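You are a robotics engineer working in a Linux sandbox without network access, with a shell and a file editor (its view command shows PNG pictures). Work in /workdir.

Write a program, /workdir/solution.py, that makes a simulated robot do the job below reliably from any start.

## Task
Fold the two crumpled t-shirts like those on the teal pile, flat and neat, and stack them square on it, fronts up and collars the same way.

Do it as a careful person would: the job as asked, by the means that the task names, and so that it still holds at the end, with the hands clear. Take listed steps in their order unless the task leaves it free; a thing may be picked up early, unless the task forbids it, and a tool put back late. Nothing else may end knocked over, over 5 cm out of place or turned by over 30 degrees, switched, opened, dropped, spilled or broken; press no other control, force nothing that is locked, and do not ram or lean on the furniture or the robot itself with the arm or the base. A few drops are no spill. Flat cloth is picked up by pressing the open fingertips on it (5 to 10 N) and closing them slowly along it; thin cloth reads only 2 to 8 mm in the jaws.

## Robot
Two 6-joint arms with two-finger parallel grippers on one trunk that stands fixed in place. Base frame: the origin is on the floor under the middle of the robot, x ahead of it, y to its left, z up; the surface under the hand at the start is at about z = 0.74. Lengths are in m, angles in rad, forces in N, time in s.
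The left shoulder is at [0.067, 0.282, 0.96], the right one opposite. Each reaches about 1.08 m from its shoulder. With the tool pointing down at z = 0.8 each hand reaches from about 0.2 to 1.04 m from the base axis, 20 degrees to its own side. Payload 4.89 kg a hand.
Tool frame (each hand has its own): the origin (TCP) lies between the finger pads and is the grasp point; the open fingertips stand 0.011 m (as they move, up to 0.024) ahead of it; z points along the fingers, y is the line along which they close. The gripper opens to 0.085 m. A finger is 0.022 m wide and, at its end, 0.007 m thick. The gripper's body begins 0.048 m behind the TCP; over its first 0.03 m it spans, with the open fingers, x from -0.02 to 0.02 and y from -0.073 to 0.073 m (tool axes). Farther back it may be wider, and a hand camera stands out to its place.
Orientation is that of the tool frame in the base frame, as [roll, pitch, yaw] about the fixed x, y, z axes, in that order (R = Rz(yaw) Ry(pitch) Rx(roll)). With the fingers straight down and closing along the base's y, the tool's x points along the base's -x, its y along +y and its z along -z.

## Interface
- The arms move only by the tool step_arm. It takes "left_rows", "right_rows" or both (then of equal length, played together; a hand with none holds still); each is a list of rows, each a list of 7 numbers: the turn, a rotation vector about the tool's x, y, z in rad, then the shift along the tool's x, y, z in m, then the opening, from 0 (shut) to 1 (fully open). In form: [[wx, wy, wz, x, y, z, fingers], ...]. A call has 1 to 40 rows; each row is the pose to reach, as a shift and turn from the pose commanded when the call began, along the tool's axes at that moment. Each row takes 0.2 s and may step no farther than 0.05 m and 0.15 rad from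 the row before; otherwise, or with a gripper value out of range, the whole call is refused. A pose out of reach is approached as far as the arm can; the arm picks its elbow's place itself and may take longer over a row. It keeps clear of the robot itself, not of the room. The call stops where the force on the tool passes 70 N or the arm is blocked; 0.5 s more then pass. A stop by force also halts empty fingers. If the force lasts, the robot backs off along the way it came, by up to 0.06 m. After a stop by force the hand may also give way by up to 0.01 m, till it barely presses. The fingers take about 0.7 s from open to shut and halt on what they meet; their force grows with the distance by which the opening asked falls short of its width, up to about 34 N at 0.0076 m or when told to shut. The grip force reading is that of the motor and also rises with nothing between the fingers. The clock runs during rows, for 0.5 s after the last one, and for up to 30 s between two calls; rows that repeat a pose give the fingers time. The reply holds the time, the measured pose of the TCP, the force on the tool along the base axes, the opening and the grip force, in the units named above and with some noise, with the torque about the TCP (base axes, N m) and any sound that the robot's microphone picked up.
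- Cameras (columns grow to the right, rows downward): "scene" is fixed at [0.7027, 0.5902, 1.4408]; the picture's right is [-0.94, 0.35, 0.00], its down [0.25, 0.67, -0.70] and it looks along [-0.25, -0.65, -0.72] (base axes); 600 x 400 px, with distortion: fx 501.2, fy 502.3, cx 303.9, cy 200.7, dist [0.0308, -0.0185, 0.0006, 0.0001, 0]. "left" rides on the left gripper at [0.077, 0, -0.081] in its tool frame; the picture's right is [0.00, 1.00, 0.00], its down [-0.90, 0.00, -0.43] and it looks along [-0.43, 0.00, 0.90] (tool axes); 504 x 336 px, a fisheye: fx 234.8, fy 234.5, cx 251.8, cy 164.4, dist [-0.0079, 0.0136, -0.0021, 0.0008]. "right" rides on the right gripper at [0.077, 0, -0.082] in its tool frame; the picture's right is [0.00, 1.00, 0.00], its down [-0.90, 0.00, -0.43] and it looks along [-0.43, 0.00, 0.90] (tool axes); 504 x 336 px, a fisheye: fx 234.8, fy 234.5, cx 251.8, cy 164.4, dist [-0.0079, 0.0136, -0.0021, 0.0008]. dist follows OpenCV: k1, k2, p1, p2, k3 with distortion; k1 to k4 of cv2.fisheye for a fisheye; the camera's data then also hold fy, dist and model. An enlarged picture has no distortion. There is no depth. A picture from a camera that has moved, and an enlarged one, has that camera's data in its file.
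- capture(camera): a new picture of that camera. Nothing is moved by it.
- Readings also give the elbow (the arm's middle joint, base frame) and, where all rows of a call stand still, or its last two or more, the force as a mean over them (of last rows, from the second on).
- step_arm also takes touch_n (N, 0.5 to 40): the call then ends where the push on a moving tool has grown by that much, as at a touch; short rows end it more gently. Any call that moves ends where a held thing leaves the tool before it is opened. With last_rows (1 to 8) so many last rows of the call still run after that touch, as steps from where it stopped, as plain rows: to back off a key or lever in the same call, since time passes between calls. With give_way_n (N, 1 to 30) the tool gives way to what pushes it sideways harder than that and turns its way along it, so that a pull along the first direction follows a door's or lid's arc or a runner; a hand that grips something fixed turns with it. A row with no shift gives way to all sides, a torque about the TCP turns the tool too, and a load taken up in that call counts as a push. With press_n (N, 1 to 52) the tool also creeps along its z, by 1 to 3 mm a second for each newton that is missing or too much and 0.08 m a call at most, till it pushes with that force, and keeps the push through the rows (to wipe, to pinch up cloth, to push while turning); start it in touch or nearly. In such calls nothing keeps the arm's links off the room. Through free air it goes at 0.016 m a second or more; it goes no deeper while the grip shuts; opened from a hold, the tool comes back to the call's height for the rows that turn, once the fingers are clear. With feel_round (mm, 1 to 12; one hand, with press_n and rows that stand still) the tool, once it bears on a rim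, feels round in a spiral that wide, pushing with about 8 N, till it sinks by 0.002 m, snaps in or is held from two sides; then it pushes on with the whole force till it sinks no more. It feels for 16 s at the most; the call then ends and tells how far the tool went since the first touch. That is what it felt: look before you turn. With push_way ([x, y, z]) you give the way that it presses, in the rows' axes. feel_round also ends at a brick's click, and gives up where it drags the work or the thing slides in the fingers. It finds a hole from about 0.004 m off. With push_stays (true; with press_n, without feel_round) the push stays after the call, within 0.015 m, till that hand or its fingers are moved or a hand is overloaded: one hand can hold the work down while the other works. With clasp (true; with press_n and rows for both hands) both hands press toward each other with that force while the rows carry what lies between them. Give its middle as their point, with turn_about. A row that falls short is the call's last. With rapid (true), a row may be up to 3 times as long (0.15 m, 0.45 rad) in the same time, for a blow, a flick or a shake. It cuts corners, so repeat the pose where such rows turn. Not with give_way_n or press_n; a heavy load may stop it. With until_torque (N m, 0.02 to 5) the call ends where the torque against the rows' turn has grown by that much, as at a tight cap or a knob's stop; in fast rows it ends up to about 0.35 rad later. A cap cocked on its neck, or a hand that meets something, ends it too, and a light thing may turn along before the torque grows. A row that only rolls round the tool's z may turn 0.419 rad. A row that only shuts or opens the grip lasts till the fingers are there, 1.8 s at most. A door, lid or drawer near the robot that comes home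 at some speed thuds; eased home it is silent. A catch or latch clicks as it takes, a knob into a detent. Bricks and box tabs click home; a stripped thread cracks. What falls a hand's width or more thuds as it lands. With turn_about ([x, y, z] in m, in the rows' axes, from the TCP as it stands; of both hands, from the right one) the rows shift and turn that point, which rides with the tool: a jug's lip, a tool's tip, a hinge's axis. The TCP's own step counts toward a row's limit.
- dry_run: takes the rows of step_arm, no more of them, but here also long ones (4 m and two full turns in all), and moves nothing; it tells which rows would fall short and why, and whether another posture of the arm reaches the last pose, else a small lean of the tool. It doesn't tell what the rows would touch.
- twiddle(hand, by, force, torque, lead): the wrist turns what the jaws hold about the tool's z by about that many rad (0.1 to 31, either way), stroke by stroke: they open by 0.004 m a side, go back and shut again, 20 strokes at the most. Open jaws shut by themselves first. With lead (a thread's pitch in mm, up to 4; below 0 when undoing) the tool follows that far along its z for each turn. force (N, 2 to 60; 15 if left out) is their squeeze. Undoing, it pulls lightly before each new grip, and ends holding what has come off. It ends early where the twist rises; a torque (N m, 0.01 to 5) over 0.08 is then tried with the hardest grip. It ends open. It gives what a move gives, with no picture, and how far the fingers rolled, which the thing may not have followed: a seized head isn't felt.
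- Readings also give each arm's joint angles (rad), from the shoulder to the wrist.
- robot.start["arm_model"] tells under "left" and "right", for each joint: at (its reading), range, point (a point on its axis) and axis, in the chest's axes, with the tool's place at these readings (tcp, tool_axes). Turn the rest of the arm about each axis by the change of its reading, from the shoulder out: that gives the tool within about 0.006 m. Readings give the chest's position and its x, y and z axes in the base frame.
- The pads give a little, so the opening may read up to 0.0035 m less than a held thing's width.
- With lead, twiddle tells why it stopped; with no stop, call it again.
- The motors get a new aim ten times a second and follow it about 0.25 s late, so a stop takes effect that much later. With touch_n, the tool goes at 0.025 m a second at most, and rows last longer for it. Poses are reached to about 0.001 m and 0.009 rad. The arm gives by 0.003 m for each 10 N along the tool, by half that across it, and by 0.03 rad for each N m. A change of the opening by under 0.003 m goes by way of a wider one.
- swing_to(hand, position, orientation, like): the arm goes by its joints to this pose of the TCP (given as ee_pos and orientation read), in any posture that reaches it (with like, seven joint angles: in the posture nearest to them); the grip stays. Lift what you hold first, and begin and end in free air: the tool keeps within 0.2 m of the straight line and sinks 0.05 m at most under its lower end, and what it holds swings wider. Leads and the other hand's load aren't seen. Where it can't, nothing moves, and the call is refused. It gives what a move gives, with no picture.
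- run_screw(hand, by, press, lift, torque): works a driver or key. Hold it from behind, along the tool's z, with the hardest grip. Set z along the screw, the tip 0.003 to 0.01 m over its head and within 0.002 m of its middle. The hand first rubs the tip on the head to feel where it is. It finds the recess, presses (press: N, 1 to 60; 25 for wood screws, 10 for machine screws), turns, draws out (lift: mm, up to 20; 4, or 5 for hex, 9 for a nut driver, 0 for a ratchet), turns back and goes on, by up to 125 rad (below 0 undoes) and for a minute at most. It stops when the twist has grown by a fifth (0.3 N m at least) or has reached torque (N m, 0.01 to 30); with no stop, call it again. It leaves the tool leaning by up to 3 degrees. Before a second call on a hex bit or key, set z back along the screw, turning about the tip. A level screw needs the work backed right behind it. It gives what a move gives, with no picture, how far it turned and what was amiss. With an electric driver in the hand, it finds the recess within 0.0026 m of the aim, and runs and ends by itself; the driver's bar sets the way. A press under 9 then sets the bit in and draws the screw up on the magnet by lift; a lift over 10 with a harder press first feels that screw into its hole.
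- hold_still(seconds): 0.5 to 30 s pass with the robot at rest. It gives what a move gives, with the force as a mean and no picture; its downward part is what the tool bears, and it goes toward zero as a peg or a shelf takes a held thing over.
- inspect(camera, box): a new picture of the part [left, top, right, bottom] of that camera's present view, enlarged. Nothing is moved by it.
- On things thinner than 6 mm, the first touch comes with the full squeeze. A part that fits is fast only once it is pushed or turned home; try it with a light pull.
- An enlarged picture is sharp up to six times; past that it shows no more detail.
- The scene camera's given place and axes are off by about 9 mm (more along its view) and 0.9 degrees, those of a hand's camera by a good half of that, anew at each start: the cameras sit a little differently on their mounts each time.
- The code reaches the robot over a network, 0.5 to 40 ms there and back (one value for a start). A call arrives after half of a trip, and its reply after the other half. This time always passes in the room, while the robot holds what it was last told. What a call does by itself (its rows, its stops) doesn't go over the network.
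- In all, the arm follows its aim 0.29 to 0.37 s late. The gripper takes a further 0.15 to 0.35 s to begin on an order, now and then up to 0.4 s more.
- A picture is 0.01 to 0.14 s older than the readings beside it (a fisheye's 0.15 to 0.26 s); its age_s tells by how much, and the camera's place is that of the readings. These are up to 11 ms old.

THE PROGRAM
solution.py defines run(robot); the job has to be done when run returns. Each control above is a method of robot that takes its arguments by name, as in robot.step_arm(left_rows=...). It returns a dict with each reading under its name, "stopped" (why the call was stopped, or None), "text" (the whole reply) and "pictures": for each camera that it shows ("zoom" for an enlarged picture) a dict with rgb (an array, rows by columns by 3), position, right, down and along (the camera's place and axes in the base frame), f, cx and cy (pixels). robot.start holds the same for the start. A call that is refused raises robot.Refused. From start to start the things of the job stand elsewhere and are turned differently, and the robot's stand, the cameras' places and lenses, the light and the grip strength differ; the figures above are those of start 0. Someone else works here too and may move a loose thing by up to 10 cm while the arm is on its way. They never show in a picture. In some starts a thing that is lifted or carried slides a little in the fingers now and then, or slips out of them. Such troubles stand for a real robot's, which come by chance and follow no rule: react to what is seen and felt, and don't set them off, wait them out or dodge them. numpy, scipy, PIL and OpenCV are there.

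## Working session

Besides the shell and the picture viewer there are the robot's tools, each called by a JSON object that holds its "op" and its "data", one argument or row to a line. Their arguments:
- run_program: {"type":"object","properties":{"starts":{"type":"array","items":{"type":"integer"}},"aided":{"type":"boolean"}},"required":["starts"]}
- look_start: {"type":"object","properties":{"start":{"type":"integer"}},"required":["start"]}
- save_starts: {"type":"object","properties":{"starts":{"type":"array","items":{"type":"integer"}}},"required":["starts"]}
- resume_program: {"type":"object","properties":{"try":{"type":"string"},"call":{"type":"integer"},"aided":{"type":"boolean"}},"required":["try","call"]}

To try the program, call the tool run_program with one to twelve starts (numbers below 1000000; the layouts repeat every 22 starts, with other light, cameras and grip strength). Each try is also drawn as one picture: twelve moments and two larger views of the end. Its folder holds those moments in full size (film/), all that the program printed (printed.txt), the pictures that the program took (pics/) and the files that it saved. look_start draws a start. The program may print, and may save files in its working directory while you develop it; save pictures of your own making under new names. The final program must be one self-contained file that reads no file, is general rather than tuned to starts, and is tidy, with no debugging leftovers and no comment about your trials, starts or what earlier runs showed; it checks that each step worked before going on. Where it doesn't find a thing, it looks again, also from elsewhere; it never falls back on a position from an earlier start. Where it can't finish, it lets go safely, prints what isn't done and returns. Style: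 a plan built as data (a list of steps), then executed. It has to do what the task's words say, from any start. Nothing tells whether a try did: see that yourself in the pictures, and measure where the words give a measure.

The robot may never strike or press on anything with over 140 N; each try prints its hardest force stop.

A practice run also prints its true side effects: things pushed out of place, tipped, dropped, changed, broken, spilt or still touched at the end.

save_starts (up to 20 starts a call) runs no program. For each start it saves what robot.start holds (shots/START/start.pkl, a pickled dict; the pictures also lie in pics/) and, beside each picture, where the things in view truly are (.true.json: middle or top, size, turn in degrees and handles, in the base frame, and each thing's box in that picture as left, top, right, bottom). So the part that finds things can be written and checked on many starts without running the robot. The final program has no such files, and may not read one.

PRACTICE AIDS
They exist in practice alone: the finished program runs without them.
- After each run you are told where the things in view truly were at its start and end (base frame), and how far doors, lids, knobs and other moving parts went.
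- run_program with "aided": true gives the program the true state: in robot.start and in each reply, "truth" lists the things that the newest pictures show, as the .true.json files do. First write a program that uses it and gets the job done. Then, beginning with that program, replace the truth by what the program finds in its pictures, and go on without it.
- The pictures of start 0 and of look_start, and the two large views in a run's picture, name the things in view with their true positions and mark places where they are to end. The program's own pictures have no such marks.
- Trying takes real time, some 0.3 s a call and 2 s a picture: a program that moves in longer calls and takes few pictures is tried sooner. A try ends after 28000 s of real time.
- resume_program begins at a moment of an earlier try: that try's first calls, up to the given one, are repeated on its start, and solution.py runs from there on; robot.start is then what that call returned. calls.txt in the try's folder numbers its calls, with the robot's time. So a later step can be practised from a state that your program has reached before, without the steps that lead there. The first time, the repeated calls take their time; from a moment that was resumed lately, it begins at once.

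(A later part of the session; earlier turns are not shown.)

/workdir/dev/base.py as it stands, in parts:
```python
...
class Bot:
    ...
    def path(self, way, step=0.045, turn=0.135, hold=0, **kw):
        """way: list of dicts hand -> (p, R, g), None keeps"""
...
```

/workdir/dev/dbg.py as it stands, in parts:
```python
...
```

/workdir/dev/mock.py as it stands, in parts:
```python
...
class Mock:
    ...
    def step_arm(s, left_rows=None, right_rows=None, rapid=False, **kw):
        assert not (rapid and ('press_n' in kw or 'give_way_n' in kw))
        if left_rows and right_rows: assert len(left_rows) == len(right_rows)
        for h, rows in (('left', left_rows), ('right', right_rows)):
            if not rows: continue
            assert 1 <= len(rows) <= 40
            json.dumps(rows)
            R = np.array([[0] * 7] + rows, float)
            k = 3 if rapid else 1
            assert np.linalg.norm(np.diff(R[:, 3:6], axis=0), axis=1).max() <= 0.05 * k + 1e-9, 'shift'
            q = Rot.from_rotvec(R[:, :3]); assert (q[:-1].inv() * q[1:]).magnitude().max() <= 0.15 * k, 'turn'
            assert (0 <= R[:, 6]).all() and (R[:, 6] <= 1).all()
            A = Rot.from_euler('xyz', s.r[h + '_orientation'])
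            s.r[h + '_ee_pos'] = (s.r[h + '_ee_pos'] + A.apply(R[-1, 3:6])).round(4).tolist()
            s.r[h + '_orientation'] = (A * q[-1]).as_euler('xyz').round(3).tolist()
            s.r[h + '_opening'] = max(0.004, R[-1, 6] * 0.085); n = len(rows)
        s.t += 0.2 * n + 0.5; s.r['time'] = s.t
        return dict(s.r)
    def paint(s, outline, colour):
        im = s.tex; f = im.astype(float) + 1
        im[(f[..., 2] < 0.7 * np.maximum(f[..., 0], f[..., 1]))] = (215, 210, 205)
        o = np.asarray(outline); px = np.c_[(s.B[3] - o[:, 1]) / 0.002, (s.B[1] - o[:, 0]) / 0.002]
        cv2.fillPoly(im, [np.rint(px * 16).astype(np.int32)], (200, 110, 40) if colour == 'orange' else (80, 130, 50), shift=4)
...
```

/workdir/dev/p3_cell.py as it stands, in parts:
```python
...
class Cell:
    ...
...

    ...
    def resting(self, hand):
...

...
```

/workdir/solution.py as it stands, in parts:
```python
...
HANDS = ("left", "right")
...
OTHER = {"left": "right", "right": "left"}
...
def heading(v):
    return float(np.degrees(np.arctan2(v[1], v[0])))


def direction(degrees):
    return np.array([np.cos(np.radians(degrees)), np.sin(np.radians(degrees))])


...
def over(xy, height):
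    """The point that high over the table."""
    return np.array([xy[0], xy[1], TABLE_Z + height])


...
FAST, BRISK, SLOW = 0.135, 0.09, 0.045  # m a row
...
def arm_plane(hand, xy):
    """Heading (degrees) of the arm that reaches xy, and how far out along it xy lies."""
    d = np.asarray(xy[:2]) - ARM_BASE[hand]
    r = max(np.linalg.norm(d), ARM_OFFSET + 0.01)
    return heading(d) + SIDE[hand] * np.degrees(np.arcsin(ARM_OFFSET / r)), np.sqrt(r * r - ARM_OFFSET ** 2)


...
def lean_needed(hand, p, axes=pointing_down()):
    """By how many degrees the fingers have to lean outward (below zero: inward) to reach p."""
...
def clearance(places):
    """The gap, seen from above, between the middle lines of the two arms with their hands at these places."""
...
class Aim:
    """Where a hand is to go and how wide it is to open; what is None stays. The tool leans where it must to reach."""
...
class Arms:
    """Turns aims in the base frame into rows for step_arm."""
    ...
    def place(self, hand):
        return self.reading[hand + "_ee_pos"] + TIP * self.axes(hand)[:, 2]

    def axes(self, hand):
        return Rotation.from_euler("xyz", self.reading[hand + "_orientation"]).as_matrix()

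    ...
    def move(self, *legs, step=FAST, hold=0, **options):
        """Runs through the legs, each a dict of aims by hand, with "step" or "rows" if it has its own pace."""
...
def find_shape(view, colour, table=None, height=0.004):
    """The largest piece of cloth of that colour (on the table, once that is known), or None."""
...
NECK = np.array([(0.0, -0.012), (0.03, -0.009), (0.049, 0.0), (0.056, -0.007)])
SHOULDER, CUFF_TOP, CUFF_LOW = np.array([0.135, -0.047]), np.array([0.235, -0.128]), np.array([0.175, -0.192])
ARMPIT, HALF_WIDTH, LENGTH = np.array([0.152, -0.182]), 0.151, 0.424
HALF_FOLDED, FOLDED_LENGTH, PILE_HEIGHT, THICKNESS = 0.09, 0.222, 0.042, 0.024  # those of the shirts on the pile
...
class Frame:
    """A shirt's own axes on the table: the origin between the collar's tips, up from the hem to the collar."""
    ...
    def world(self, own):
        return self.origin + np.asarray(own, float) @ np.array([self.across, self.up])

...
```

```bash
                ((0.62, 0.33, 1.1), (60, -30, 0)), ((0.59, 0.32, 1.08), (0, -20, -30))]  # the left hand's; mirrored
COLOURS = ("green", "orange")
HELD = 0.0015  # the jaws read more than this with cloth in them
TIME_LIMIT = 1200
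SIDE_BY_SIDE = {"left": -90, "right": 90}  # the yaws with which the hands get nearest to each other


class Pinch:
    """A place to pinch: the fingers close along `across` from that width, while the hand shifts by sweep."""

    def __init__(self, xy, inward, across, width, sweep, height=0.0):
        self.xy, self.inward, self.across, self.width, self.sweep = xy, inward, across, width, sweep
        self.height = height

    @property
    def end(self):
        return self.xy + self.sweep

    def deeper(self):
        return Pinch(self.xy + 0.009 * self.inward, self.inward, self.across, self.width + 0.004, self.sweep,
                     self.height)


def corner_pinch(point, inward, inset=0.022, height=0.0):
    """Gathers a ridge that runs into the corner."""
    across = perp(inward)
    return Pinch(point + inset * inward - 0.005 * across, inward, across, 0.042, 0.01 * across, height)


def edge_pinch(point, inward, depth=0.026, gap=0.008, height=0.0):
    """One finger stays on the cloth, that far from its edge; the other sweeps the edge up to it."""
    width = depth + gap
    return Pinch(point + (depth - width / 2) * inward, inward, inward, width, width / 2 * inward, height)


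def by_side(pinches):
    return dict(zip(HANDS, sorted(pinches, key=lambda p: -p.xy[1])))


def abreast(hands, centre, across, width, height, **angles):
    """Aims for one hand at centre or for both, width apart; across leads from the right hand to the left."""
    return {h: Aim(over(centre + SIDE[h] * width / 2 * across, height), **{k: a[h] for k, a in angles.items()})
            for h in hands}


class Cell:
    """The robot at the table: what it knows of it, and the moves that all steps share."""

    def __init__(self, robot):
        self.robot, self.arms = robot, Arms(robot)
        self.mounts = {h: np.zeros(6) for h in HANDS}
        self.table = self.pile = self.middle = self.last_look = None
        self.places = {}  # by colour
        self.stacked = []  # the colour and frame of each shirt that has been laid on the pile

    def check_time(self):
        if self.arms.reading["time"] > TIME_LIMIT:
            raise OutOfTime

    def capture(self, hand):
        return View(hand, self.robot.capture(camera=hand)["pictures"][hand], self.mounts[hand])

    def survey(self):
        """Finds the cameras' mounts, the pile, the shirts and the table, and picks the middle of the work."""
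        self.mounts = {h: np.zeros(6) for h in HANDS}
        views = [View(h, self.robot.start["pictures"][h]) for h in HANDS]
        for shift in ((0, 0, 0), (0.1, 0.2, 0.05), (-0.1, 0.1, 0.1)):
            for place, (yaw, pitch, roll) in SURVEY_POSES:
                self.arms.move({h: Aim(np.add(place, shift) * (1, SIDE[h], 1), SIDE[h] * yaw, pitch, SIDE[h] * roll,
                                       JAWS) for h in HANDS}, hold=2)
                views += [self.capture(h) for h in HANDS]
            mounts = find_mounts(views[-12:])
            placed = [View(v.hand, v.picture, mounts[v.hand]) for v in views[-10:]]
            found = {c: [s for s in (find_shape(v, c, None, 0.03) for v in placed[:6]) if s]
                     for c in ("teal", *COLOURS)}
            if all(found.values()):
                break
        else:
            raise Setback("the pile and the two shirts are not all to be seen")
        best = {c: max(shapes, key=lambda s: (s.whole, -dist(s.centre, s.view.origin[:2])))
                for c, shapes in found.items()}
        self.mounts, self.places = mounts, {c: shape.centre for c, shape in best.items()}
        self.table = table = Table(placed, list(self.places.values()))
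        self.pile = fit_folded(best["teal"], range(0, 360, 45))
        self.middle = np.array([np.clip(0.56, table.near + 0.25, table.far - 0.3),
                                np.clip(0.0, self.places["teal"][1] + 0.43, table.left - 0.58)])
        self.note("survey", self.places, vars(self.table), self.middle)

    def top(self):
        """The pile's height."""
        return PILE_HEIGHT + THICKNESS * len(self.stacked)

    def free(self, xy):
        """Whether these points are on the table and clear of the pile."""
        return self.table.holds(xy, 0.008) & (beyond_folded(self.pile, xy) > 0.045)

    def can_pinch(self, pinches):
        return workable({h: p.xy for h, p in pinches.items()}) and all(self.free(p.xy) for p in pinches.values())

    def resting(self, hand):
        y = self.middle[1] + SIDE[hand] * 0.42 if self.table else SIDE[hand] * 0.42
        return Aim((0.45, y, 1.1), 0, 0, 0)

    @staticmethod
    def viewpoint(hand, xy, height):
        """From that high, as nearly straight above xy as the hand reaches."""
        for back in np.arange(0.0, 0.6, 0.03):
            origin = over(xy - back * unit(xy - ARM_BASE[hand]), height)
            pitch = np.degrees(np.arctan2(xy[0] - origin[0], height)) + 13 - CAMERA_TILT
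            place = origin - pointing_down(0, pitch) @ CAMERA_IN_TOOL
            if out_of_reach(hand, place, pointing_down(0, pitch)) <= 0:
                break
        return Aim(place, 0, pitch, 0, JAWS)

    def look(self, colour, height=0.56, level=0.004):
        """The outline of that shirt, at that level; looks again, also from elsewhere, till all of it is in view."""
        if self.last_look and self.last_look[:3] == (colour, level, self.arms.reading["time"]):
            return self.last_look[3]
        spots = [self.places[colour]] + [self.middle + [0.08, y] for y in (0.0, 0.4, -0.4)]
        shape = None
        for attempt in range(6):
            xy = shape.centre if shape else spots[attempt % len(spots)]
            eye = handiest(xy)
            self.arms.move({eye: self.viewpoint(eye, xy, height + 0.04 * min(attempt, 3)),
                            OTHER[eye]: self.resting(OTHER[eye])}, hold=2)
            shape = find_shape(self.capture(eye), colour, self.table, level)
            if shape and (shape.whole or attempt >= 2):
                self.places[colour] = shape.centre
                self.last_look = colour, level, self.arms.reading["time"], shape
                self.note("look", shape)
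                return shape
        raise Setback(f"the {colour} shirt is not to be seen")

    def trailing(self, hands, way, degrees):
        """The rolls with which the fingertips trail behind hands that go that way."""
        return {h: -degrees * float(way @ direction(self.arms.yaw(h) + 90)) for h in hands}

    def pinch(self, pinches, wishes=None):
        """Presses the open fingertips on the cloth and closes them along it; an empty hand tries again farther in.

        Each hand takes the yaw nearer to its wish. Gives the places that the hands hold."""
        arms, pinches = self.arms, dict(pinches)
        if not workable({h: p.xy for h, p in pinches.items()}):
            raise Setback("a place to pinch is out of reach")
        first = {h: self.resting(h) for h in HANDS}
        for h, p in pinches.items():
            wish = wishes[h] if wishes else arm_plane(h, p.xy)[0]
            yaw = wish + wrap(heading(p.across) - 90 - wish, 180)
            first[h] = Aim(over(p.xy, p.height + 0.11), yaw, level_pitch(h, over(p.xy, p.height), yaw), 0, p.width)
        floor = {h: p.height + 0.011 * abs(np.sin(np.radians(first[h].angles[1]))) for h, p in pinches.items()}
        empty = dict(pinches)
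        for force in (7, 9, 10):
            arms.move(first, {"step": 0.06, **{h: Aim(over(p.xy, floor[h] + 0.015)) for h, p in empty.items()}},
                      {h: Aim(over(p.xy, floor[h] + 0.004)) for h, p in empty.items()}, hold=1)
            self.note("over", {h: (p.xy.round(3), arms.angles[h].round()) for h, p in empty.items()})
            if any(dist(arms.place(h), over(p.xy, floor[h])) > 0.03 for h, p in empty.items()):
                raise Setback("a hand did not get to the cloth")
            arms.move({"rows": 3, **{h: Aim(over(p.xy, floor[h] + 0.002)) for h, p in empty.items()}},
                      {"rows": 5, **{h: Aim(over(p.end, floor[h] + 0.005), width=0.0) for h, p in empty.items()}},
                      step=SLOW, hold=2, press_n=force)
            self.note("pinched")
            empty = {h: p.deeper() for h, p in empty.items() if arms.opening(h) < HELD}
            if not empty:
                return {h: p.end for h, p in pinches.items()}
            pinches.update(empty)
            first = {"rows": 4, **{h: Aim(over(p.xy, floor[h] + 0.035), width=p.width) for h, p in empty.items()}}
        raise Setback(f"the {' and the '.join(empty)} hand got no cloth")

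    def holding(self):
        return [h for h in HANDS if self.arms.width[h] == 0 and self.arms.opening(h) >= HELD]

    def carry(self, *legs, **options):
        """A move with cloth in the hands that it names."""
        stopped = self.arms.move(*legs, **options)
        self.note("carried")
        if any(h in leg and h not in self.holding() for leg in legs for h in HANDS):
            raise Setback("the cloth has slipped from a hand")
        if stopped and "touch_n" not in options:
            raise Setback(stopped)

    def let_go(self, hands, width=0.042, away=(0, 0)):
        """Opens the hands and lifts them off the cloth, aslant toward away."""
        arms = self.arms
        away = np.r_[away, 0.0]
        arms.move({"rows": 2, **{h: Aim(arms.place(h) + (0, 0, 0.004), width=width) for h in hands}},
                  {"rows": 2, **{h: Aim() for h in hands}},
                  {"rows": 2, **{h: Aim(arms.place(h) + away + (0, 0, 0.025)) for h in hands}},
                  {"step": BRISK, **{h: Aim(arms.place(h) + 1.5 * away + (0, 0, 0.11)) for h in hands}})

    def empty_hands(self):
        """Puts down over the middle what hangs from the hands, and opens them."""
        arms = self.arms
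        high = [h for h in self.holding() if arms.place(h)[2] > TABLE_Z + 0.04]
        if high:
            idle = {h: self.resting(h) for h in HANDS if h not in high}
            arms.move({**idle, **{h: Aim(over(arms.place(h), 0.45)) for h in high}},
                      abreast(high, self.middle + 0.1 * X, Y, 0.25, 0.45),
                      abreast(high, self.middle - 0.1 * X, Y, 0.25, 0.04), step=BRISK)
        low = [h for h in HANDS if arms.width[h] == 0 or arms.place(h)[2] < TABLE_Z + 0.1]
        if low:
            self.let_go(low)

    def lay_line(self, hand):
        """Lets the shirt hang from one hand and draws it out along the table; gives the way that it was drawn."""
        way = SIDE[hand] * Y
        start, end = self.middle - 0.2 * way, self.middle + 0.23 * way
        here = self.arms.place(hand)[:2]
        past_pile = beyond_folded(self.pile, here) < 0.06
        self.carry({hand: Aim(over(here, 0.5) if past_pile else over((here + start) / 2, 0.38))},
                   {hand: Aim(over(start - 0.05 * way, 0.55), arm_plane(hand, self.middle)[0], 0)},
                   {"rows": 2, hand: Aim()}, {"step": BRISK, hand: Aim(over(start, 0.44))},
                   {"step": BRISK, hand: Aim(over(end - 0.05 * way, 0.045))},
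                   {"step": SLOW, hand: Aim(over(end, 0.016))}, step=0.12)
        self.let_go([hand])
        return way

    def spread(self, pinches, most, drop, way, span, tilt):
        """Hangs the shirt from both hands, pulls it taut (no wider than most) and lays it down, drawing it that way.

        drop is its length below the hands; span is where, along way, they begin and end."""
        arms = self.arms
        swing = wrap(90 - heading(pinches["left"].xy - pinches["right"].xy))
        held = self.pinch(pinches, {h: -SIDE[h] * 40 - swing / 2 for h in HANDS})
        line, width = unit(held["left"] - held["right"]), dist(*held.values()) - 0.01
        self.carry(abreast(HANDS, sum(held.values()) / 2, line, width, 0.18),
                   abreast(HANDS, self.middle, Y, width, drop + 0.06, yaw={h: arms.yaw(h) + swing for h in HANDS},
                           pitch=dict.fromkeys(HANDS, 0)), step=0.11)
        self.carry(abreast(HANDS, self.middle, Y, max(most, width + 0.004), drop + 0.06), step=SLOW, touch_n=2.2)
        width = dist(arms.place("left"), arms.place("right")) - 0.006
        start, end = (self.middle + s * way for s in span)
        self.carry(abreast(HANDS, start, Y, width, drop + 0.025), {"rows": 2, "left": Aim()},
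                   {"step": 0.07, **abreast(HANDS, end - 0.04 * way, Y, width, 0.036,
                                            roll=self.trailing(HANDS, way, tilt))},
                   {"step": SLOW, **abreast(HANDS, end, Y, width, 0.012)}, step=BRISK)
        self.let_go(HANDS, *((0.03, 0.03 * way) if tilt else ()))

    def fold(self, pinches, point, way, wishes, level, rise):
        """Carries the pinched places to their mirror images, that high, in the line through point across way."""
        held = self.pinch(pinches, wishes)
        radii = {h: (point - xy) @ way for h, xy in held.items()}
        rolls = self.trailing(held, way, 30)
        shares = np.linspace(0, 1, 3 + int(np.pi * max(radii.values()) / 0.04))[1:]
        self.carry(*[{h: Aim(over(held[h] + r * (1 - np.cos(np.pi * s)) * way,
                                  rise * r * np.sin(np.pi * s) + level * s + 0.004 * (1 - s)),
                             roll=rolls[h] * max(0, 2 * s - 1)) for h, r in radii.items()} for s in shares], step=SLOW)
        self.note("laid")
        self.let_go(held, 0.024, 0.02 * way)


EOF
cat > dev/p4_steps.py <<'EOF'
# ---------------------------------------------------------------- working a shirt open

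class Shirt:
    """One of the two shirts: its frame once it lies flat, and the moves that have been tried to get it so."""

    def __init__(self):
        self.colour = self.frame = self.drawn = None
        self.moves = []

    def since_line(self):
        return self.moves[len(self.moves) - (self.moves[::-1] + ["line"]).index("line"):]


def flatten(cell, shirt):
    """Takes the best hold that the outline offers, again and again, till the shirt lies flat on its front."""
    while True:
        shape = cell.look(shirt.colour)
        hem = find_hem(shape) if shape.area > 0.06 else None
        collar = next(iter(find_collars(shape)), None) if shape.area > 0.06 else None
        cell.note("see", shirt, shape, hem, collar)
        if hem and collar and lies_flat(cell, shape, hem[0], collar, shirt.moves.count("shoulders")):
            shirt.frame, shirt.moves = hem[0], []
            return
        cell.check_time()
        drawn, shirt.drawn = shirt.drawn, None
        holds = good_holds(shirt, shape, hem, collar, drawn is not None)
        name, lay = next(((name, lay) for name, lay in holds if cell.can_pinch(lay[0])), ("line", None))
        shirt.moves.append(name)
        cell.note("move", name)
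        if lay:
            cell.spread(*lay)
        else:
            shirt.drawn = draw_out(cell, shirt, shape, drawn)
        cell.places[shirt.colour] = cell.middle


def lies_flat(cell, shape, frame, collar, tries):
    """Whether the shirt is ready to be folded; many tries make it less strict."""
    slack = np.clip((tries - 1) / 5, 0, 1)
    return (frame.misfit < 0.0045 + 0.002 * slack and collar.misfit < 0.004 + 0.002 * slack
            and dist(frame.origin, collar.origin) < 0.018 + 0.01 * slack
            and min(sleeve_cover(shape, frame, side) for side in (1, -1)) > 0.75 - 0.3 * slack
            and abs(wrap(heading(frame.up), 180)) < 15 and not front_up(shape, frame)
            and all(cell.can_pinch(side_pinches(shape, frame, side)) for side in (1, -1)))


def good_holds(shirt, shape, hem, collar, drawn):
    """The two-handed holds worth trying, the best first, each with the arguments of Cell.spread."""
    recent = shirt.since_line()
    if len(recent) >= 7:
        return
    wide = (0.155, 0.14, 0.165)[shirt.moves.count("shoulders") % 3]
    if hem:
        tops = [hem[0].own(edge_along(shape, hem[0].world((u, -0.2)), hem[0].up))[1] for u in (-0.11, 0.11)]
        if min(tops) > -0.065 and recent[-3:] != ["shoulders"] * 3:
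            yield from by_shoulders(shape, hem[0], wide)
        if recent[-2:] != ["hem"] * 2:
            yield by_hem(shape, *hem)
    if collar and collar.misfit < (0.0047 if shape.area < 0.11 else 0.007) and recent[-3:] != ["shoulders"] * 3:
        yield from by_shoulders(shape, collar, wide)
    if drawn and shirt.moves.count("line") >= 2 and dist(*shape.ends()) > 0.42:
        yield "ends", (by_side([corner_pinch(*shape.tip(k * Y)) for k in (1, -1)]), 0.54, 0.36, -X, (-0.22, 0.19), 0)


def lay_way(pinches, body, face_up):
    """The way to draw so that the shirt lands on its front; body leads from the held edge into the cloth."""
    body_near = perp(unit(pinches["left"].xy - pinches["right"].xy)) @ body > 0
    return -X if body_near == face_up else X


def by_shoulders(shape, frame, wide):
    """A hold at the two shoulders, at most that far from the middle, if both of them are there."""
    outs = [min(wide, abs(frame.own(edge_along(shape, frame.world((0, -0.105)), k * frame.across))[0]) - 0.025)
            for k in (1, -1)]
    if min(outs) > 0.1:
        pinches = by_side([edge_pinch(edge_along(shape, frame.world((k * out, -0.105)), frame.up), -frame.up, 0.028)
                           for k, out in zip((1, -1), outs)])
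        below = np.mean([frame.own(p.xy)[1] for p in pinches.values()])
        way = lay_way(pinches, -frame.up, front_up(shape, frame))
        yield "shoulders", (pinches, sum(outs) + 0.05, LENGTH + 0.03 + below, way, (-0.22, LENGTH / 2 + below), 30)


def by_hem(shape, frame, corners):
    along = unit(corners[1] - corners[0])
    pinches = by_side([edge_pinch(edge_along(shape, corner + k * 0.024 * along + 0.03 * frame.up, -frame.up), frame.up)
                       for corner, k in zip(corners, (1, -1))])
    return "hem", (pinches, 2 * HALF_WIDTH, LENGTH, lay_way(pinches, frame.up, front_up(shape, frame)), (-0.2, 0.2), 30)


def draw_out(cell, shirt, shape, drawn):
    """Takes the shirt by the point that hung lowest, or by one far out, and lays it down as a line."""
    if (beyond_folded(cell.pile, shape.points) < 0).mean() > 0.15:
        return cell.lay_line(take_from_pile(cell, shape))
    offsets = shape.outline - shape.centre
    if drawn is not None and shirt.moves.count("line") % 4:
        worth = -offsets @ drawn
    else:
        worth = np.abs(offsets[:, 0]) if shape.area > 0.045 else np.linalg.norm(offsets, axis=1)
    for point in shape.outline[np.argsort(-worth)][::3]:
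        pinches = {handiest(point): corner_pinch(point, shape.inward(point))}
        if cell.can_pinch(pinches):
            return cell.lay_line(*cell.pinch(pinches))
    raise Setback("no edge of the shirt can be reached")


def take_from_pile(cell, shape):
    """Feels for the top of the shirt, well within its outline, and pinches it there; gives the hand."""
    shape = cell.look(shape.colour, 0.42, cell.top())
    xy = shape.points[shape.outside(shape.points).argmin()]
    hand = handiest(xy)
    cell.arms.move({hand: Aim(over(xy, cell.top() + 0.05), 0, 0, 0, 0.042)}, step=BRISK)
    cell.arms.move({hand: Aim(over(xy, 0))}, step=SLOW, touch_n=2)
    cell.pinch({hand: corner_pinch(xy, X, 0, cell.arms.place(hand)[2] - TABLE_Z)})
    return hand


# ---------------------------------------------------------------- the other steps

def look_around(cell, first, second):
    """The shirt nearer to the pile comes first."""
    cell.survey()
    first.colour, second.colour = sorted(COLOURS, key=lambda colour: cell.places[colour][1])


def put_aside(cell, shirt):
    """Takes the heap to the table's left end."""
    spot = np.array([cell.table.near + 0.3, cell.table.left - 0.14])
    heap = cell.look(shirt.colour, level=0.03).centre
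    if heap[1] < spot[1] - 0.08:
        cell.arms.move({"left": Aim(over(heap, 0.17), arm_plane("left", heap)[0], 0, 0, 0.042)},
                       {"step": SLOW, "left": Aim(over(heap, 0.025))}, {"left": Aim(width=0.0)})
        cell.carry(*[{"left": Aim(over(xy, height))} for xy, height in ((heap, 0.28), (spot, 0.28), (spot, 0.06))],
                   step=0.11)
        cell.let_go(["left"], 0.07)
        cell.places[shirt.colour] = spot


def expect_body(cell, shirt, folded):
    """The outline of the shirt, which has to lie flat with these sides folded in."""
    shape = cell.look(shirt.colour)
    halves = [HALF_FOLDED if side in folded else HALF_WIDTH for side in (1, -1)]
    shirt.frame = fit_frame(shape, np.vstack([polyline(both_sides(NECK)), body_line(*halves)]), shirt.frame)
    across = shirt.frame.own(shape.outline)[:, 0]
    cell.note("body", shape, shirt.frame)
    if shirt.frame.misfit > 0.008 or any((side * across).max() > HALF_FOLDED + 0.022 for side in folded):
        raise Undone("the sides are not straight")
    return shape


def side_pinches(shape, frame, side):
    """At the cuff and at the hem's corner; the hand of that side takes the farther one."""
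    out = side * frame.across
    cuff = shape.outline[np.argmax(np.where(frame.own(shape.outline)[:, 1] > -0.19, shape.outline @ out, -np.inf))]
    edge = frame.own(edge_along(shape, frame.world((0, -0.385)), out))[0]
    hem = frame.own(edge_along(shape, frame.world((side * 0.125, -0.3)), -frame.up))[1]
    near, far = sorted([edge_pinch(cuff - 0.006 * frame.up, -out, 0.03),
                        edge_pinch(frame.world((edge, hem + 0.022)), -out, 0.024)], key=lambda p: p.xy[0])
    own = "left" if out[1] > 0 else "right"
    return {own: far, OTHER[own]: near}


def fold_side(cell, shirt, side, folded):
    shape, frame = expect_body(cell, shirt, folded), shirt.frame
    cell.fold(side_pinches(shape, frame, side), frame.world((side * (HALF_FOLDED - 0.002), 0)), -side * frame.across,
              dict.fromkeys(HANDS, 0), 0.018, 0.8)


def fold_in_half(cell, shirt):
    """Lays the hem on the collar."""
    shape, frame = expect_body(cell, shirt, (1, -1)), shirt.frame
    hem = [edge_along(shape, frame.world((u, -0.2)), -frame.up) for u in (0.066, -0.066)]
    cell.fold(by_side([edge_pinch(point, frame.up, 0.028, height=0.003) for point in hem]),
              frame.world((0, -FIRST_FOLD)), frame.up, SIDE_BY_SIDE, 0.026, 0.7)
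    cell.places[shirt.colour] = frame.world((0, -FIRST_FOLD / 2))


def expect_package(cell, shirt):
    """The outline of the shirt, which has to lie folded."""
    shape = cell.look(shirt.colour, 0.42, 0.014)
    start = Frame(shape.centre + 0.46 * FIRST_FOLD * shirt.frame.up, shirt.frame.up)
    shirt.frame = fit_frame(shape, body_line(HALF_FOLDED, HALF_FOLDED, 0.04, FIRST_FOLD), start)
    cell.note("package", shape, shirt.frame)
    width, length = np.ptp(shirt.frame.own(shape.outline), axis=0)
    if shirt.frame.misfit > 0.007 or width > 2 * HALF_FOLDED + 0.04 or not 0.19 < length < 0.27:
        raise Undone("the folded shirt is not square")
    return shape


def turn_fold_away(cell, shirt):
    """Spins the folded shirt under the open fingertips till its fold points the way of the pile's collars."""
    arms = cell.arms
    shape = expect_package(cell, shirt)
    degrees = wrap(heading(-cell.pile.up) - heading(shirt.frame.up))
    if abs(degrees) < 25:
        return
    hand, spot = handiest(shape.centre), cell.middle - 0.03 * X
    yaw = arm_plane(hand, shape.centre)[0] - degrees / 2
    arms.move({hand: Aim(over(shape.centre, 0.11), yaw, 0, 0, 0.07)},
              {"step": SLOW, hand: Aim(over(shape.centre, 0.006))}, hold=1)
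    arms.move({"rows": 3, hand: Aim()}, {hand: Aim(over(spot, 0.006), yaw + 1.05 * degrees)}, step=SLOW, hold=1,
              press_n=4)
    arms.move({"step": SLOW, hand: Aim(over(spot, 0.04))}, {hand: Aim(over(spot, 0.12))})
    shirt.frame, cell.places[shirt.colour] = Frame(spot, -cell.pile.up), spot


def find_pile(cell):
    """Sets the pile's frame by the shirt on top of it."""
    if cell.stacked:
        colour, before = cell.stacked[-1]
        now = fit_folded(cell.look(colour, 0.42, cell.top() - 0.006), [heading(before.up)])
        cell.stacked[-1] = colour, now
        cell.pile = Frame(now.world(before.own(cell.pile.origin)),
                          direction(heading(cell.pile.up) + heading(now.up) - heading(before.up)))
    else:
        cell.pile = fit_folded(cell.look("teal", 0.42, cell.top() - 0.006), range(0, 360, 45))
    cell.note("pile", cell.pile.origin.round(3), round(heading(cell.pile.up), 1), round(cell.pile.misfit, 4))


def stack(cell, shirt):
    """Lifts the shirt by its fold and lays it on the pile, collar first, so that it turns front up."""
    shape, frame = expect_package(cell, shirt), shirt.frame
    find_pile(cell)
    pile, top, drop = cell.pile, cell.top(), FOLDED_LENGTH
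    both = lean_needed("left", over(pile.world((0.066, 0.02)), top + drop)) < 48
    pinches = [edge_pinch(edge_along(shape, frame.world((u, -0.12)), -frame.up), frame.up, 0.028, 0.012, 0.005)
               for u in ((0.066, -0.066) if both else (0,))]
    held = cell.pinch(by_side(pinches) if both else {"right": pinches[0]}, SIDE_BY_SIDE)
    centre, width = np.mean(list(held.values()), 0), 0.132 * both
    swing = wrap(heading(-pile.up) - heading(frame.up))
    rolls = cell.trailing(held, frame.up, 35)
    cell.carry(*[abreast(held, centre + 0.9 * drop * (1 - np.cos(t)) * frame.up, -frame.across, width,
                         0.01 + drop * np.sin(t)) for t in np.radians([15, 30, 45, 60, 75])],
               abreast(held, centre + 0.85 * drop * frame.up, -frame.across, width, top + drop + 0.07), step=SLOW)

    def above(up, height, **angles):
        return abreast(held, pile.world((0, up)), pile.across, width, top + height, **angles)

    cell.carry({"step": 0.06, **above(0.02, drop + 0.05, yaw={h: cell.arms.yaw(h) + swing for h in held})},
               {"rows": 4, "right": Aim()}, step=SLOW)
    cell.places[shirt.colour] = pile.world((0, -drop / 2))
    cell.note("scene", "over pile")
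    cell.carry(above(0.02, drop + 0.005), above(0.055 - drop, 0.045, roll=rolls), above(0.01 - drop, 0.028), step=0.03)
    cell.note("laid")
    cell.let_go(held, 0.036, -0.03 * pile.up)


def check_stack(cell, shirt):
    """The shirt has to lie folded, front up and square on the pile, and to cover what is under it."""
    shape = cell.look(shirt.colour, 0.42, cell.top() + THICKNESS - 0.006)
    frame = fit_folded(shape, [heading(cell.pile.up)])
    shift = dist(shape.centre, cell.pile.world((0, -0.53 * FOLDED_LENGTH)))
    angle = wrap(heading(frame.up) - heading(cell.pile.up))
    overhang = beyond_folded(cell.pile, shape.outline).max()
    under = find_shape(shape.view, "teal", cell.table, PILE_HEIGHT)
    print(f"the {shirt.colour} shirt lies {1000 * shift:.0f} mm and {angle:.0f} degrees off the pile, "
          f"and juts out by {1000 * overhang:.0f} mm")
    cell.note("stack", shape, frame)
    if shift > 0.025 or abs(angle) > 12 or overhang > 0.04 or frame.misfit > 0.011 or not front_up(shape, frame) \
            or (under and under.area > 0.01):
        raise Undone("it does not lie neat and square on the pile")
    cell.stacked.append((shirt.colour, frame))


def clear_hands(cell):
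    cell.empty_hands()
    cell.arms.move({h: cell.resting(h) for h in HANDS})


# ---------------------------------------------------------------- the plan

Step = namedtuple("Step", "name action arguments")


def make_plan():
    first, second = Shirt(), Shirt()
    plan = [Step("find the pile and the shirts", look_around, (first, second)),
            Step("put the second shirt aside", put_aside, (second,))]
    for which, shirt in (("first", first), ("second", second)):
        plan += [Step(f"lay the {which} shirt flat", flatten, (shirt,)),
                 Step(f"fold one side of the {which} shirt", fold_side, (shirt, 1, ())),
                 Step(f"fold the other side of the {which} shirt", fold_side, (shirt, -1, (1,))),
                 Step(f"fold the {which} shirt in half", fold_in_half, (shirt,)),
                 Step(f"turn the {which} shirt to suit the pile", turn_fold_away, (shirt,)),
                 Step(f"lay the {which} shirt on the pile", stack, (shirt,)),
                 Step(f"check the {which} shirt on the pile", check_stack, (shirt,))]
    return plan


def run(robot):
    cell, plan, index, failures = Cell(robot), make_plan(), 0, 0
    try:
        while index < len(plan):
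            step = plan[index]
            print(f"{cell.arms.reading['time']:.0f} s: {step.name}")
            try:
                step.action(cell, *step.arguments)
                index, failures = index + 1, 0
            except (Setback, robot.Refused) as why:
                print(f"setback: {why}")
                failures += 1
                cell.empty_hands()
                cell.check_time()
                if isinstance(why, Undone) or failures >= 3:
                    index = max((i for i in range(index) if plan[i].action is flatten
                                 and plan[i].arguments[0] is step.arguments[0]), default=index)
                if failures >= 20:
                    break
    except OutOfTime:
        print("the time is up")
    clear_hands(cell)
    print("not done: " + "; ".join(step.name for step in plan[index:]) if index < len(plan) else "done")
EOF
cat > dev/dbg.py <<'EOF'
import time, pickle, sys
T0 = time.time()
class Spy:
    def __init__(self, robot):
        self.__dict__.update(_r=robot, start=robot.start, Refused=robot.Refused, truth={}, calls=0)
    def __getattr__(self, k):
        f = getattr(self._r, k)
        def g(**kw):
            r = f(**kw); self.calls += 1
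            if r.get("truth"): self.truth = {t["name"].split()[0]: t for t in r["truth"]}
            return r
        return g
CLOSE = ()
LOG = open("log.txt", "w")
_print = print
def print(*a, **k):
    _print(*a, file=LOG, flush=True)
    if "file" not in k and not a[0][0].isdigit(): _print(*a)
def dbg_note(self, what, *details):
    a = self.arms; head = f"[c{self.robot.calls} {a.reading['time']:.0f}s/{time.time()-T0:.0f}] {what}"
    if what == "move": self.tag = details[0]
    if what == "see":
        shirt, s, hem, collar = details
        print(head, "collar", collar and round(collar.misfit, 4), "hem", hem and (round(hem[0].misfit, 4), [round(sleeve_cover(s, hem[0], k), 2) for k in (1, -1)], round(heading(hem[0].up)), collar and round(dist(collar.origin, hem[0].origin), 3), bool(front_up(s, hem[0]))), file=LOG)
    elif what in ("body", "package", "stack"):
        s, f = details; self.tag = ""
        e = lambda p, w: f.own(edge_along(s, f.world(p), w[0] * f.across + w[1] * f.up)).round(3).tolist()
        print(head, f.origin.round(3), round(heading(f.up), 1), round(f.misfit, 4), "low", [e((u, -0.15), (0, -1))[1] for u in (-0.07, 0, 0.07)],
              "sides", [[e((0, v), (k, 0))[0] for v in ((-0.05, -0.125, -0.2, -0.3, -0.4) if what == "body" else (-0.05, -0.12, -0.19))] for k in (1, -1)],
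              "top", [e((u, -0.1), (0, 1))[1] for u in (-0.08, -0.049, 0, 0.049, 0.08)], file=LOG)
        if what == "stack": dbg_note(self, "scene", "stack")
    elif what == "look":
        s = details[0]; dbg_note.n = getattr(dbg_note, "n", 0) + 1
        im = s.view.from_above(s.view.rgb, s.height).copy()
        pickle.dump({k: v for k, v in vars(self).items() if k in ("mounts", "middle", "places")} | {"table": vars(self.table), "angles": a.angles, "pile": [self.pile.origin, self.pile.up]}, open(f"c{dbg_note.n:02d}.pkl", "wb"))
        pickle.dump((s.view.hand, s.view.picture, self.mounts[s.view.hand], s.colour, self.robot.truth.get(s.colour), vars(self.table)), open(f"v{dbg_note.n:02d}.pkl", "wb"))
        im[np.rint(to_map(s.outline)[:, 1]).astype(int), np.rint(to_map(s.outline)[:, 0]).astype(int)] = (255, 0, 255)
        t = self.robot.truth.get(s.colour); txt = ""
        if t and "neck" in t:
            for lab, q in zip(["h0", "h1", "s0", "s1", "n"], t["own_corners"] + [t["neck"]]):
                u = tuple(int(v) for v in to_map(q[:2])); cv2.circle(im, u, 2, (0, 0, 255), -1); cv2.putText(im, lab, (u[0] + 4, u[1]), 0, 0.5, (0, 0, 160), 1)
            txt = f"open {t['lies_open']} top {t['top_z']}"
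        u = np.clip(to_map(s.centre).astype(int), 160, (MAP_SIZE[1] - 160, MAP_SIZE[0] - 160))
        im = im[u[1] - 150:u[1] + 150, u[0] - 160:u[0] + 160].copy()
        cv2.putText(im, f"c{self.robot.calls} {getattr(self, 'tag', '')} {txt}", (2, 295), 0, 0.55, (200, 0, 0), 1)
        cv2.imwrite(f"o{dbg_note.n:02d}.png", im[:, :, ::-1])
        print(head, f"o{dbg_note.n:02d}", s.colour, s.centre.round(3), f"area {s.area:.4f} len {dist(*s.ends()):.3f}", s.whole, txt, t and t.get("own_corners"), t and t.get("neck"), file=LOG)
    else:
        r = a.reading
        if what == "scene":
            dbg_note.k = getattr(dbg_note, "k", 0) + 1
            im = self.robot.capture(camera="scene")["pictures"]["scene"]["rgb"].copy()
            cv2.putText(im, f"c{self.robot.calls} {details}", (2, 390), 0, 0.6, (255, 0, 0), 2)
            cv2.imwrite(f"k{dbg_note.k:02d}.png", im[:, :, ::-1])
        print(head, *details, (r["stopped"] or "")[:70], *[f"|{h[0]} {np.round(a.place(h)-(0,0,TABLE_Z),3).tolist()} F{r[h+'_contact_force']} o{r[h+'_opening']}" for h in HANDS], file=LOG)
Cell.note = dbg_note
_run = run
def run(robot): _run(Spy(robot))
TIME_LIMIT = 430
EOF
cat > dev/build.sh <<'EOF'
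#!/bin/bash
# build.sh [extra files]; without any, the tidy version
cd /workdir; P="dev/p0_head.py dev/p1_arms.py dev/p2_eyes.py dev/p2b_shirt.py dev/p3_cell.py dev/p4_steps.py"
if [ $# -eq 0 ]; then cat $P | grep -vE '^\s*(self|cell)\.note\(' > solution.py; else cat $P "$@" > solution.py; fi
python3 -c "import runpy,os; os.chdir('/tmp'); runpy.run_path('/workdir/solution.py')" && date
EOF
dev/build.sh dev/dbg.py; awk 'length>120' dev/p*.py
```

```text
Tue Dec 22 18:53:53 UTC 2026
```

```bash
cd /workdir; python3 - <<'EOF'
s=open('dev/p3_cell.py').read()
s=s.replace('''    @staticmethod
    def viewpoint(''','''    def alone(self, hand, aim):
        """A leg for that hand, with the other one out of its way."""
        return {hand: aim, OTHER[hand]: self.resting(OTHER[hand])}

    @staticmethod
    def viewpoint(''')
s=s.replace('''            self.arms.move({eye: self.viewpoint(eye, xy, height + 0.04 * min(attempt, 3)),
                            OTHER[eye]: self.resting(OTHER[eye])}, hold=2)
''','''            self.arms.move(self.alone(eye, self.viewpoint(eye, xy, height + 0.04 * min(attempt, 3))), hold=2)
''')
s=s.replace('''        arms = self.arms
        high = [''','''        arms, self.last_look = self.arms, None
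        high = [''')
open('dev/p3_cell.py','w').write(s)
s=open('dev/p4_steps.py').read()
s=s.replace('cell.arms.move({hand: Aim(over(xy, cell.top() + 0.05), 0, 0, 0, 0.042)}, step=BRISK)','cell.arms.move(cell.alone(hand, Aim(over(xy, cell.top() + 0.05), 0, 0, 0, 0.042)), step=BRISK)')
s=s.replace('cell.arms.move({"left": Aim(over(heap, 0.17), arm_plane("left", heap)[0], 0, 0, 0.042)},','cell.arms.move(cell.alone("left", Aim(over(heap, 0.17), arm_plane("left", heap)[0], 0, 0, 0.042)),')
s=s.replace('arms.move({hand: Aim(over(shape.centre, 0.11), yaw, 0, 0, 0.07)},','arms.move(cell.alone(hand, Aim(over(shape.centre, 0.11), yaw, 0, 0, 0.07)),')
s=s.replace('''    both = lean_needed("left", over(pile.world((0.066, 0.02)), top + drop)) < 48
''','''    both = abs(heading(pile.up)) < 35 and lean_needed("left", over(pile.world((0.066, 0.02)), top + drop)) < 48
''')
s=s.replace('''find_shape(shape.view, "teal", cell.table, PILE_HEIGHT)''','''find_shape(shape.view, cell.stacked[-1][0] if cell.stacked else "teal", cell.table, cell.top())''')
open('dev/p4_steps.py','w').write(s)
s=open('dev/mock.py').read()
s=s.replace('''    def paint(s, outline, colour):
        im = s.tex; f = im.astype(float) + 1
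        im[(f[..., 2] < 0.7 * np.maximum(f[..., 0], f[..., 1]))] = (215, 210, 205)
''','''    def paint(s, outline, colour):
        im = s.tex; f = im.astype(float) + 1
        im[(f[..., 2] < 0.7 * np.maximum(f[..., 0], f[..., 1])) & ((f[..., 0] > f[..., 1]) == (colour == 'orange'))] = (215, 210, 205)
''').replace("s.r['time'] = s.t\n        return dict(s.r)","s.r['time'] = s.t; s.r['stopped'] = None\n        return dict(s.r)")
open('dev/mock.py','w').write(s)
EOF
cat > dev/h.py <<'EOF'
import sys,os,glob; sys.path.insert(0,'/workdir/dev')
from mock import Mock
os.makedirs('/tmp/mock',exist_ok=True); os.chdir('/tmp/mock'); [os.remove(f) for f in glob.glob('*')]
exec(open('/workdir/solution.py').read())
m=Mock(int(sys.argv[1])); UP=direction(float(sys.argv[2])); G={}
half=np.array([*NECK,SHOULDER,CUFF_TOP,CUFF_LOW,ARMPIT,(HALF_WIDTH,-LENGTH)]); cut=np.array([*NECK,(0.09,-0.03),(0.09,-LENGTH)])
def after(name, fn, cls=None):
    o = getattr(cls,name) if cls else globals()[name]
    def g(*a):
        r=o(*a); fn(*a); return r
    setattr(cls,name,g) if cls else globals().__setitem__(name,g)
F=lambda c: Frame(c.middle+0.212*UP,UP)
out=lambda l,r: np.vstack([r[::-1]*(-1,1),l])
after('draw_out',lambda c,sh,*a: m.paint(Frame(c.middle+0.2*direction(float(sys.argv[2])+30),direction(float(sys.argv[2])+30)).world(out(half,half)),sh.colour) or G.update(col=sh.colour))
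after('spread',lambda c,*a: m.paint(F(c).world(out(half,half)),G['col']),Cell)
after('fold_side',lambda c,sh,side,folded: m.paint(F(c).world(out(cut,cut if folded else half)),sh.colour))
box=np.array([(0.09,0.02),(-0.09,0.02),(-0.09,-0.206),(0.09,-0.206)])
after('fold_in_half',lambda c,sh: m.paint(F(c).world(box),sh.colour))
after('turn_fold_away',lambda c,sh: UP[0]>0 and m.paint(Frame(c.middle-0.125*X,-X).world(box),sh.colour))
after('stack',lambda c,sh: m.paint(c.pile.world(out(*[np.array([*NECK,(0.09,-0.035),(0.09,-0.222)])]*2)),sh.colour))
_cs=check_stack
def check_stack(c,sh):
    try: _cs(c,sh)
    except Undone: c.stacked.append((sh.colour,c.pile))
_mv=Arms.move
def mv(a,*l,**k):
    r=_mv(a,*l,**k); P={h:a.place(h) for h in HANDS}
    tilt={h:round(np.degrees(np.arccos(-a.axes(h)[2,2]))) for h in HANDS}; cl=clearance(P)
    if cl<0.125 or any(tilt[h]>40 for h in HANDS): print(f'   !! t={m.t:.0f} clearance {cl:.3f}',tilt,{h:P[h].round(2).tolist() for h in HANDS})
    return r
Arms.move=mv
run(m); _print('mock time',round(m.t))
EOF
dev/build.sh dev/dbg.py; python3 dev/h.py 0 0; grep -vE "\] (carried|pinched|laid|scene)" /tmp/mock/log.txt | sed 's/ |l .*//' | cut -c1-200 | head -60
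```

```text
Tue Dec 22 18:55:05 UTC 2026
   !! t=104 clearance 0.122 {'left': 35, 'right': 14} {'left': [0.37, -0.28, 0.81], 'right': [0.38, -0.41, 0.81]}
   !! t=106 clearance 0.117 {'left': 35, 'right': 20} {'left': [0.33, -0.28, 0.92], 'right': [0.33, -0.41, 0.92]}
the green shirt lies 10 mm and -2 degrees off the pile, and juts out by -7 mm
   !! t=199 clearance 0.124 {'left': 35, 'right': 14} {'left': [0.37, -0.26, 0.83], 'right': [0.37, -0.4, 0.83]}
   !! t=201 clearance 0.121 {'left': 35, 'right': 18} {'left': [0.33, -0.26, 0.94], 'right': [0.33, -0.39, 0.94]}
the orange shirt lies 10 mm and -0 degrees off the pile, and juts out by -11 mm
done
mock time 204
0 s: find the pile and the shirts
[c15 8s/8] survey {'teal': array([ 0.47654888, -0.33786501]), 'green': array([ 0.68195354, -0.05895002]), 'orange': array([0.71518858, 0.2269463 ])} {'near': 0.28800000000000003, 'far': 0.984, 'left':
8 s: put the second shirt aside
[c17 9s/9] look o01 orange [0.717 0.241] area 0.0334 len 0.253 True  None None
16 s: lay the first shirt flat
[c22 17s/9] look o02 green [ 0.689 -0.05 ] area 0.0248 len 0.201 True  None None
[c22 17s/9] see collar None hem None
[c22 17s/9] move line 
[c23 19s/9] over {'right': (array([ 0.768, -0.079]), array([-23.,   0.,   0.]))} 
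[c28 30s/9] look o03 green [0.545 0.082] area 0.1345 len 0.484 True  None None
[c28 30s/9] see collar 0.002 hem (0.0005, [0.98, 1.0], 30, 0.001, False)
[c28 30s/10] move shoulders 
[c29 32s/10] over {'left': (array([0.591, 0.287]), array([-60.,   0.,   0.])), 'right': (array([0.745, 0.017]), array([120.,   0.,   0.]))} 
[c36 44s/10] look o04 green [0.554 0.09 ] area 0.1343 len 0.484 True  None None
[c36 44s/10] see collar 0.0024 hem (0.0011, [1.0, 0.98], -1, 0.002, False)
44 s: fold one side of the first shirt
[c36 44s/10] body [0.769 0.087] -0.6 0.0011 low [-0.426, -0.424, -0.425] sides [[0.138, 0.233, 0.152, 0.153, 0.152], [-0.138, -0.232, -0.154, -0.154, -0.153]] top [-0.019, 0.001, -0.009, -0.0, -0.019]
[c37 46s/10] over {'left': (array([0.638, 0.311]), array([-1.,  0.,  0.])), 'right': (array([0.368, 0.235]), array([-1.,  0.,  0.]))} 
53 s: fold the other side of the first shirt
[c42 55s/10] look o05 green [0.553 0.051] area 0.1043 len 0.466 True  None None
[c42 55s/10] body [0.769 0.086] -0.7 0.0008 low [-0.426, -0.424, -0.425] sides [[0.091, 0.092, 0.091, 0.092, 0.091], [-0.138, -0.232, -0.154, -0.153, -0.152]] top [-0.02, -0.002, -0.011, 0.0, -0.022]
[c43 57s/10] over {'right': (array([ 0.632, -0.133]), array([-1.,  0.,  0.])), 'left': (array([ 0.364, -0.053]), array([-1.,  0.,  0.]))} 
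64 s: fold the first shirt in half
[c48 66s/11] look o06 green [0.551 0.089] area 0.0749 len 0.445 True  None None
[c48 66s/11] body [0.769 0.087] -0.5 0.0008 low [-0.426, -0.425, -0.425] sides [[0.09, 0.092, 0.091, 0.091, 0.091], [-0.091, -0.091, -0.092, -0.091, -0.092]] top [-0.022, 0.0, -0.01, 0.001, -0.022]
[c49 68s/11] over {'left': (array([0.355, 0.156]), array([-91.,   0.,   0.])), 'right': (array([0.353, 0.024]), array([89.,  0.,  0.]))} 
76 s: turn the first shirt to suit the pile
[c54 78s/11] look o07 green [0.676 0.088] area 0.0392 len 0.279 True  None None
[c54 78s/11] package [0.771 0.088] -0.4 0.0015 low [-0.206, -0.207, -0.207] sides [[0.089, 0.089, 0.088], [-0.09, -0.088, -0.089]] top [0.017, 0.017, 0.016, 0.016, 0.016]
87 s: lay the first shirt on the pile
[c59 89s/11] look o08 green [0.524 0.089] area 0.0392 len 0.280 True  None None
[c59 89s/11] package [0.429 0.089] 179.6 0.0015 low [-0.207, -0.206, -0.207] sides [[0.089, 0.088, 0.09], [-0.088, -0.089, -0.089]] top [0.015, 0.015, 0.017, 0.016, 0.016]
[c61 91s/11] look o09 teal [ 0.489 -0.341] area 0.0237 len 0.240 True  None None
[c61 91s/11] pile [ 0.587 -0.34 ] 0.5 0.0103 
[c62 93s/11] over {'left': (array([0.628, 0.154]), array([-90.,   0.,   0.])), 'right': (array([0.628, 0.022]), array([90.,  0.,  0.]))} 
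   !! t=104 clearance 0.122 {'left': 35, 'right': 14} {'left': [0.37, -0.28, 0.81], 'right': [0.38, -0.41, 0.81]}
   !! t=106 clearance 0.117 {'left': 35, 'right': 20} {'left': [0.33, -0.28, 0.92], 'right': [0.33, -0.41, 0.92]}
106 s: check the first shirt on the pile
[c70 109s/11] look o10 green [ 0.477 -0.334] area 0.0272 len 0.219 True  None None
the green shirt lies 10 mm and -2 degrees off the pile, and juts out by -7 mm
[c70 109s/12] stack [ 0.585 -0.335] -1.7 0.0159 low [-0.194, -0.198, -0.189] sides [[0.077, 0.074, 0.07], [-0.078, -0.081, -0.082]] top [-0.1, -0.015, -0.017, -0.015, -0.1]
109 s: lay the second shirt flat
[c75 112s/12] look o11 orange [0.748 0.28 ] area 0.0187 len 0.224 True  None None
[c75 112s/12] see collar None hem None
[c75 112s/12] move line 
[c76 114s/12] over {'left': (array([0.796, 0.178]), array([-82.,   0.,   0.]))} 
[c81 124s/12] look o12 orange [0.545 0.082] area 0.1345 len 0.484 True  None None
[c81 124s/12] see collar 0.0021 hem (0.0005, [0.97, 1.0], 30, 0.001, False)
[c81 124s/12] move shoulders 
[c82 127s/12] over {'left': (array([0.591, 0.287]), array([-60.,   0.,   0.])), 'right': (array([0.745, 0.018]), array([120.,   0.,   0.]))} 
[c89 138s/13] look o13 orange [0.554 0.09 ] area 0.1343 len 0.484 True  None None
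[c89 138s/13] see collar 0.0026 hem (0.0011, [1.0, 0.97], -1, 0.001, False)
138 s: fold one side of the second shirt
[c89 138s/13] body [0.769 0.087] -0.6 0.001 low [-0.426, -0.424, -0.425] sides [[0.139, 0.233, 0.152, 0.153, 0.152], [-0.138, -0.232, -0.153, -0.153, -0.153]] top [-0.019, 0.001, -0.011, 0.0, -0.019]
[c90 141s/13] over {'left': (array([0.638, 0.311]), array([-1.,  0.,  0.])), 'right': (array([0.368, 0.235]), array([-1.,  0.,  0.]))} 
148 s: fold the other side of the second shirt
[c95 149s/13] look o14 orange [0.553 0.051] area 0.1042 len 0.466 True  None None
[c95 149s/13] body [0.769 0.086] -0.7 0.0007 low [-0.426, -0.424, -0.425] sides [[0.091, 0.092, 0.091, 0.09, 0.091], [-0.137, -0.231, -0.154, -0.153, -0.152]] top [-0.02, -0.002, -0.011, 0.0, -0.022]
[c96 151s/13] over {'right': (array([ 0.632, -0.133]), array([-1.,  0.,  0.])), 'left': (array([ 0.365, -0.053]), array([-1.,  0.,  0.]))} 
158 s: fold the second shirt in half
```

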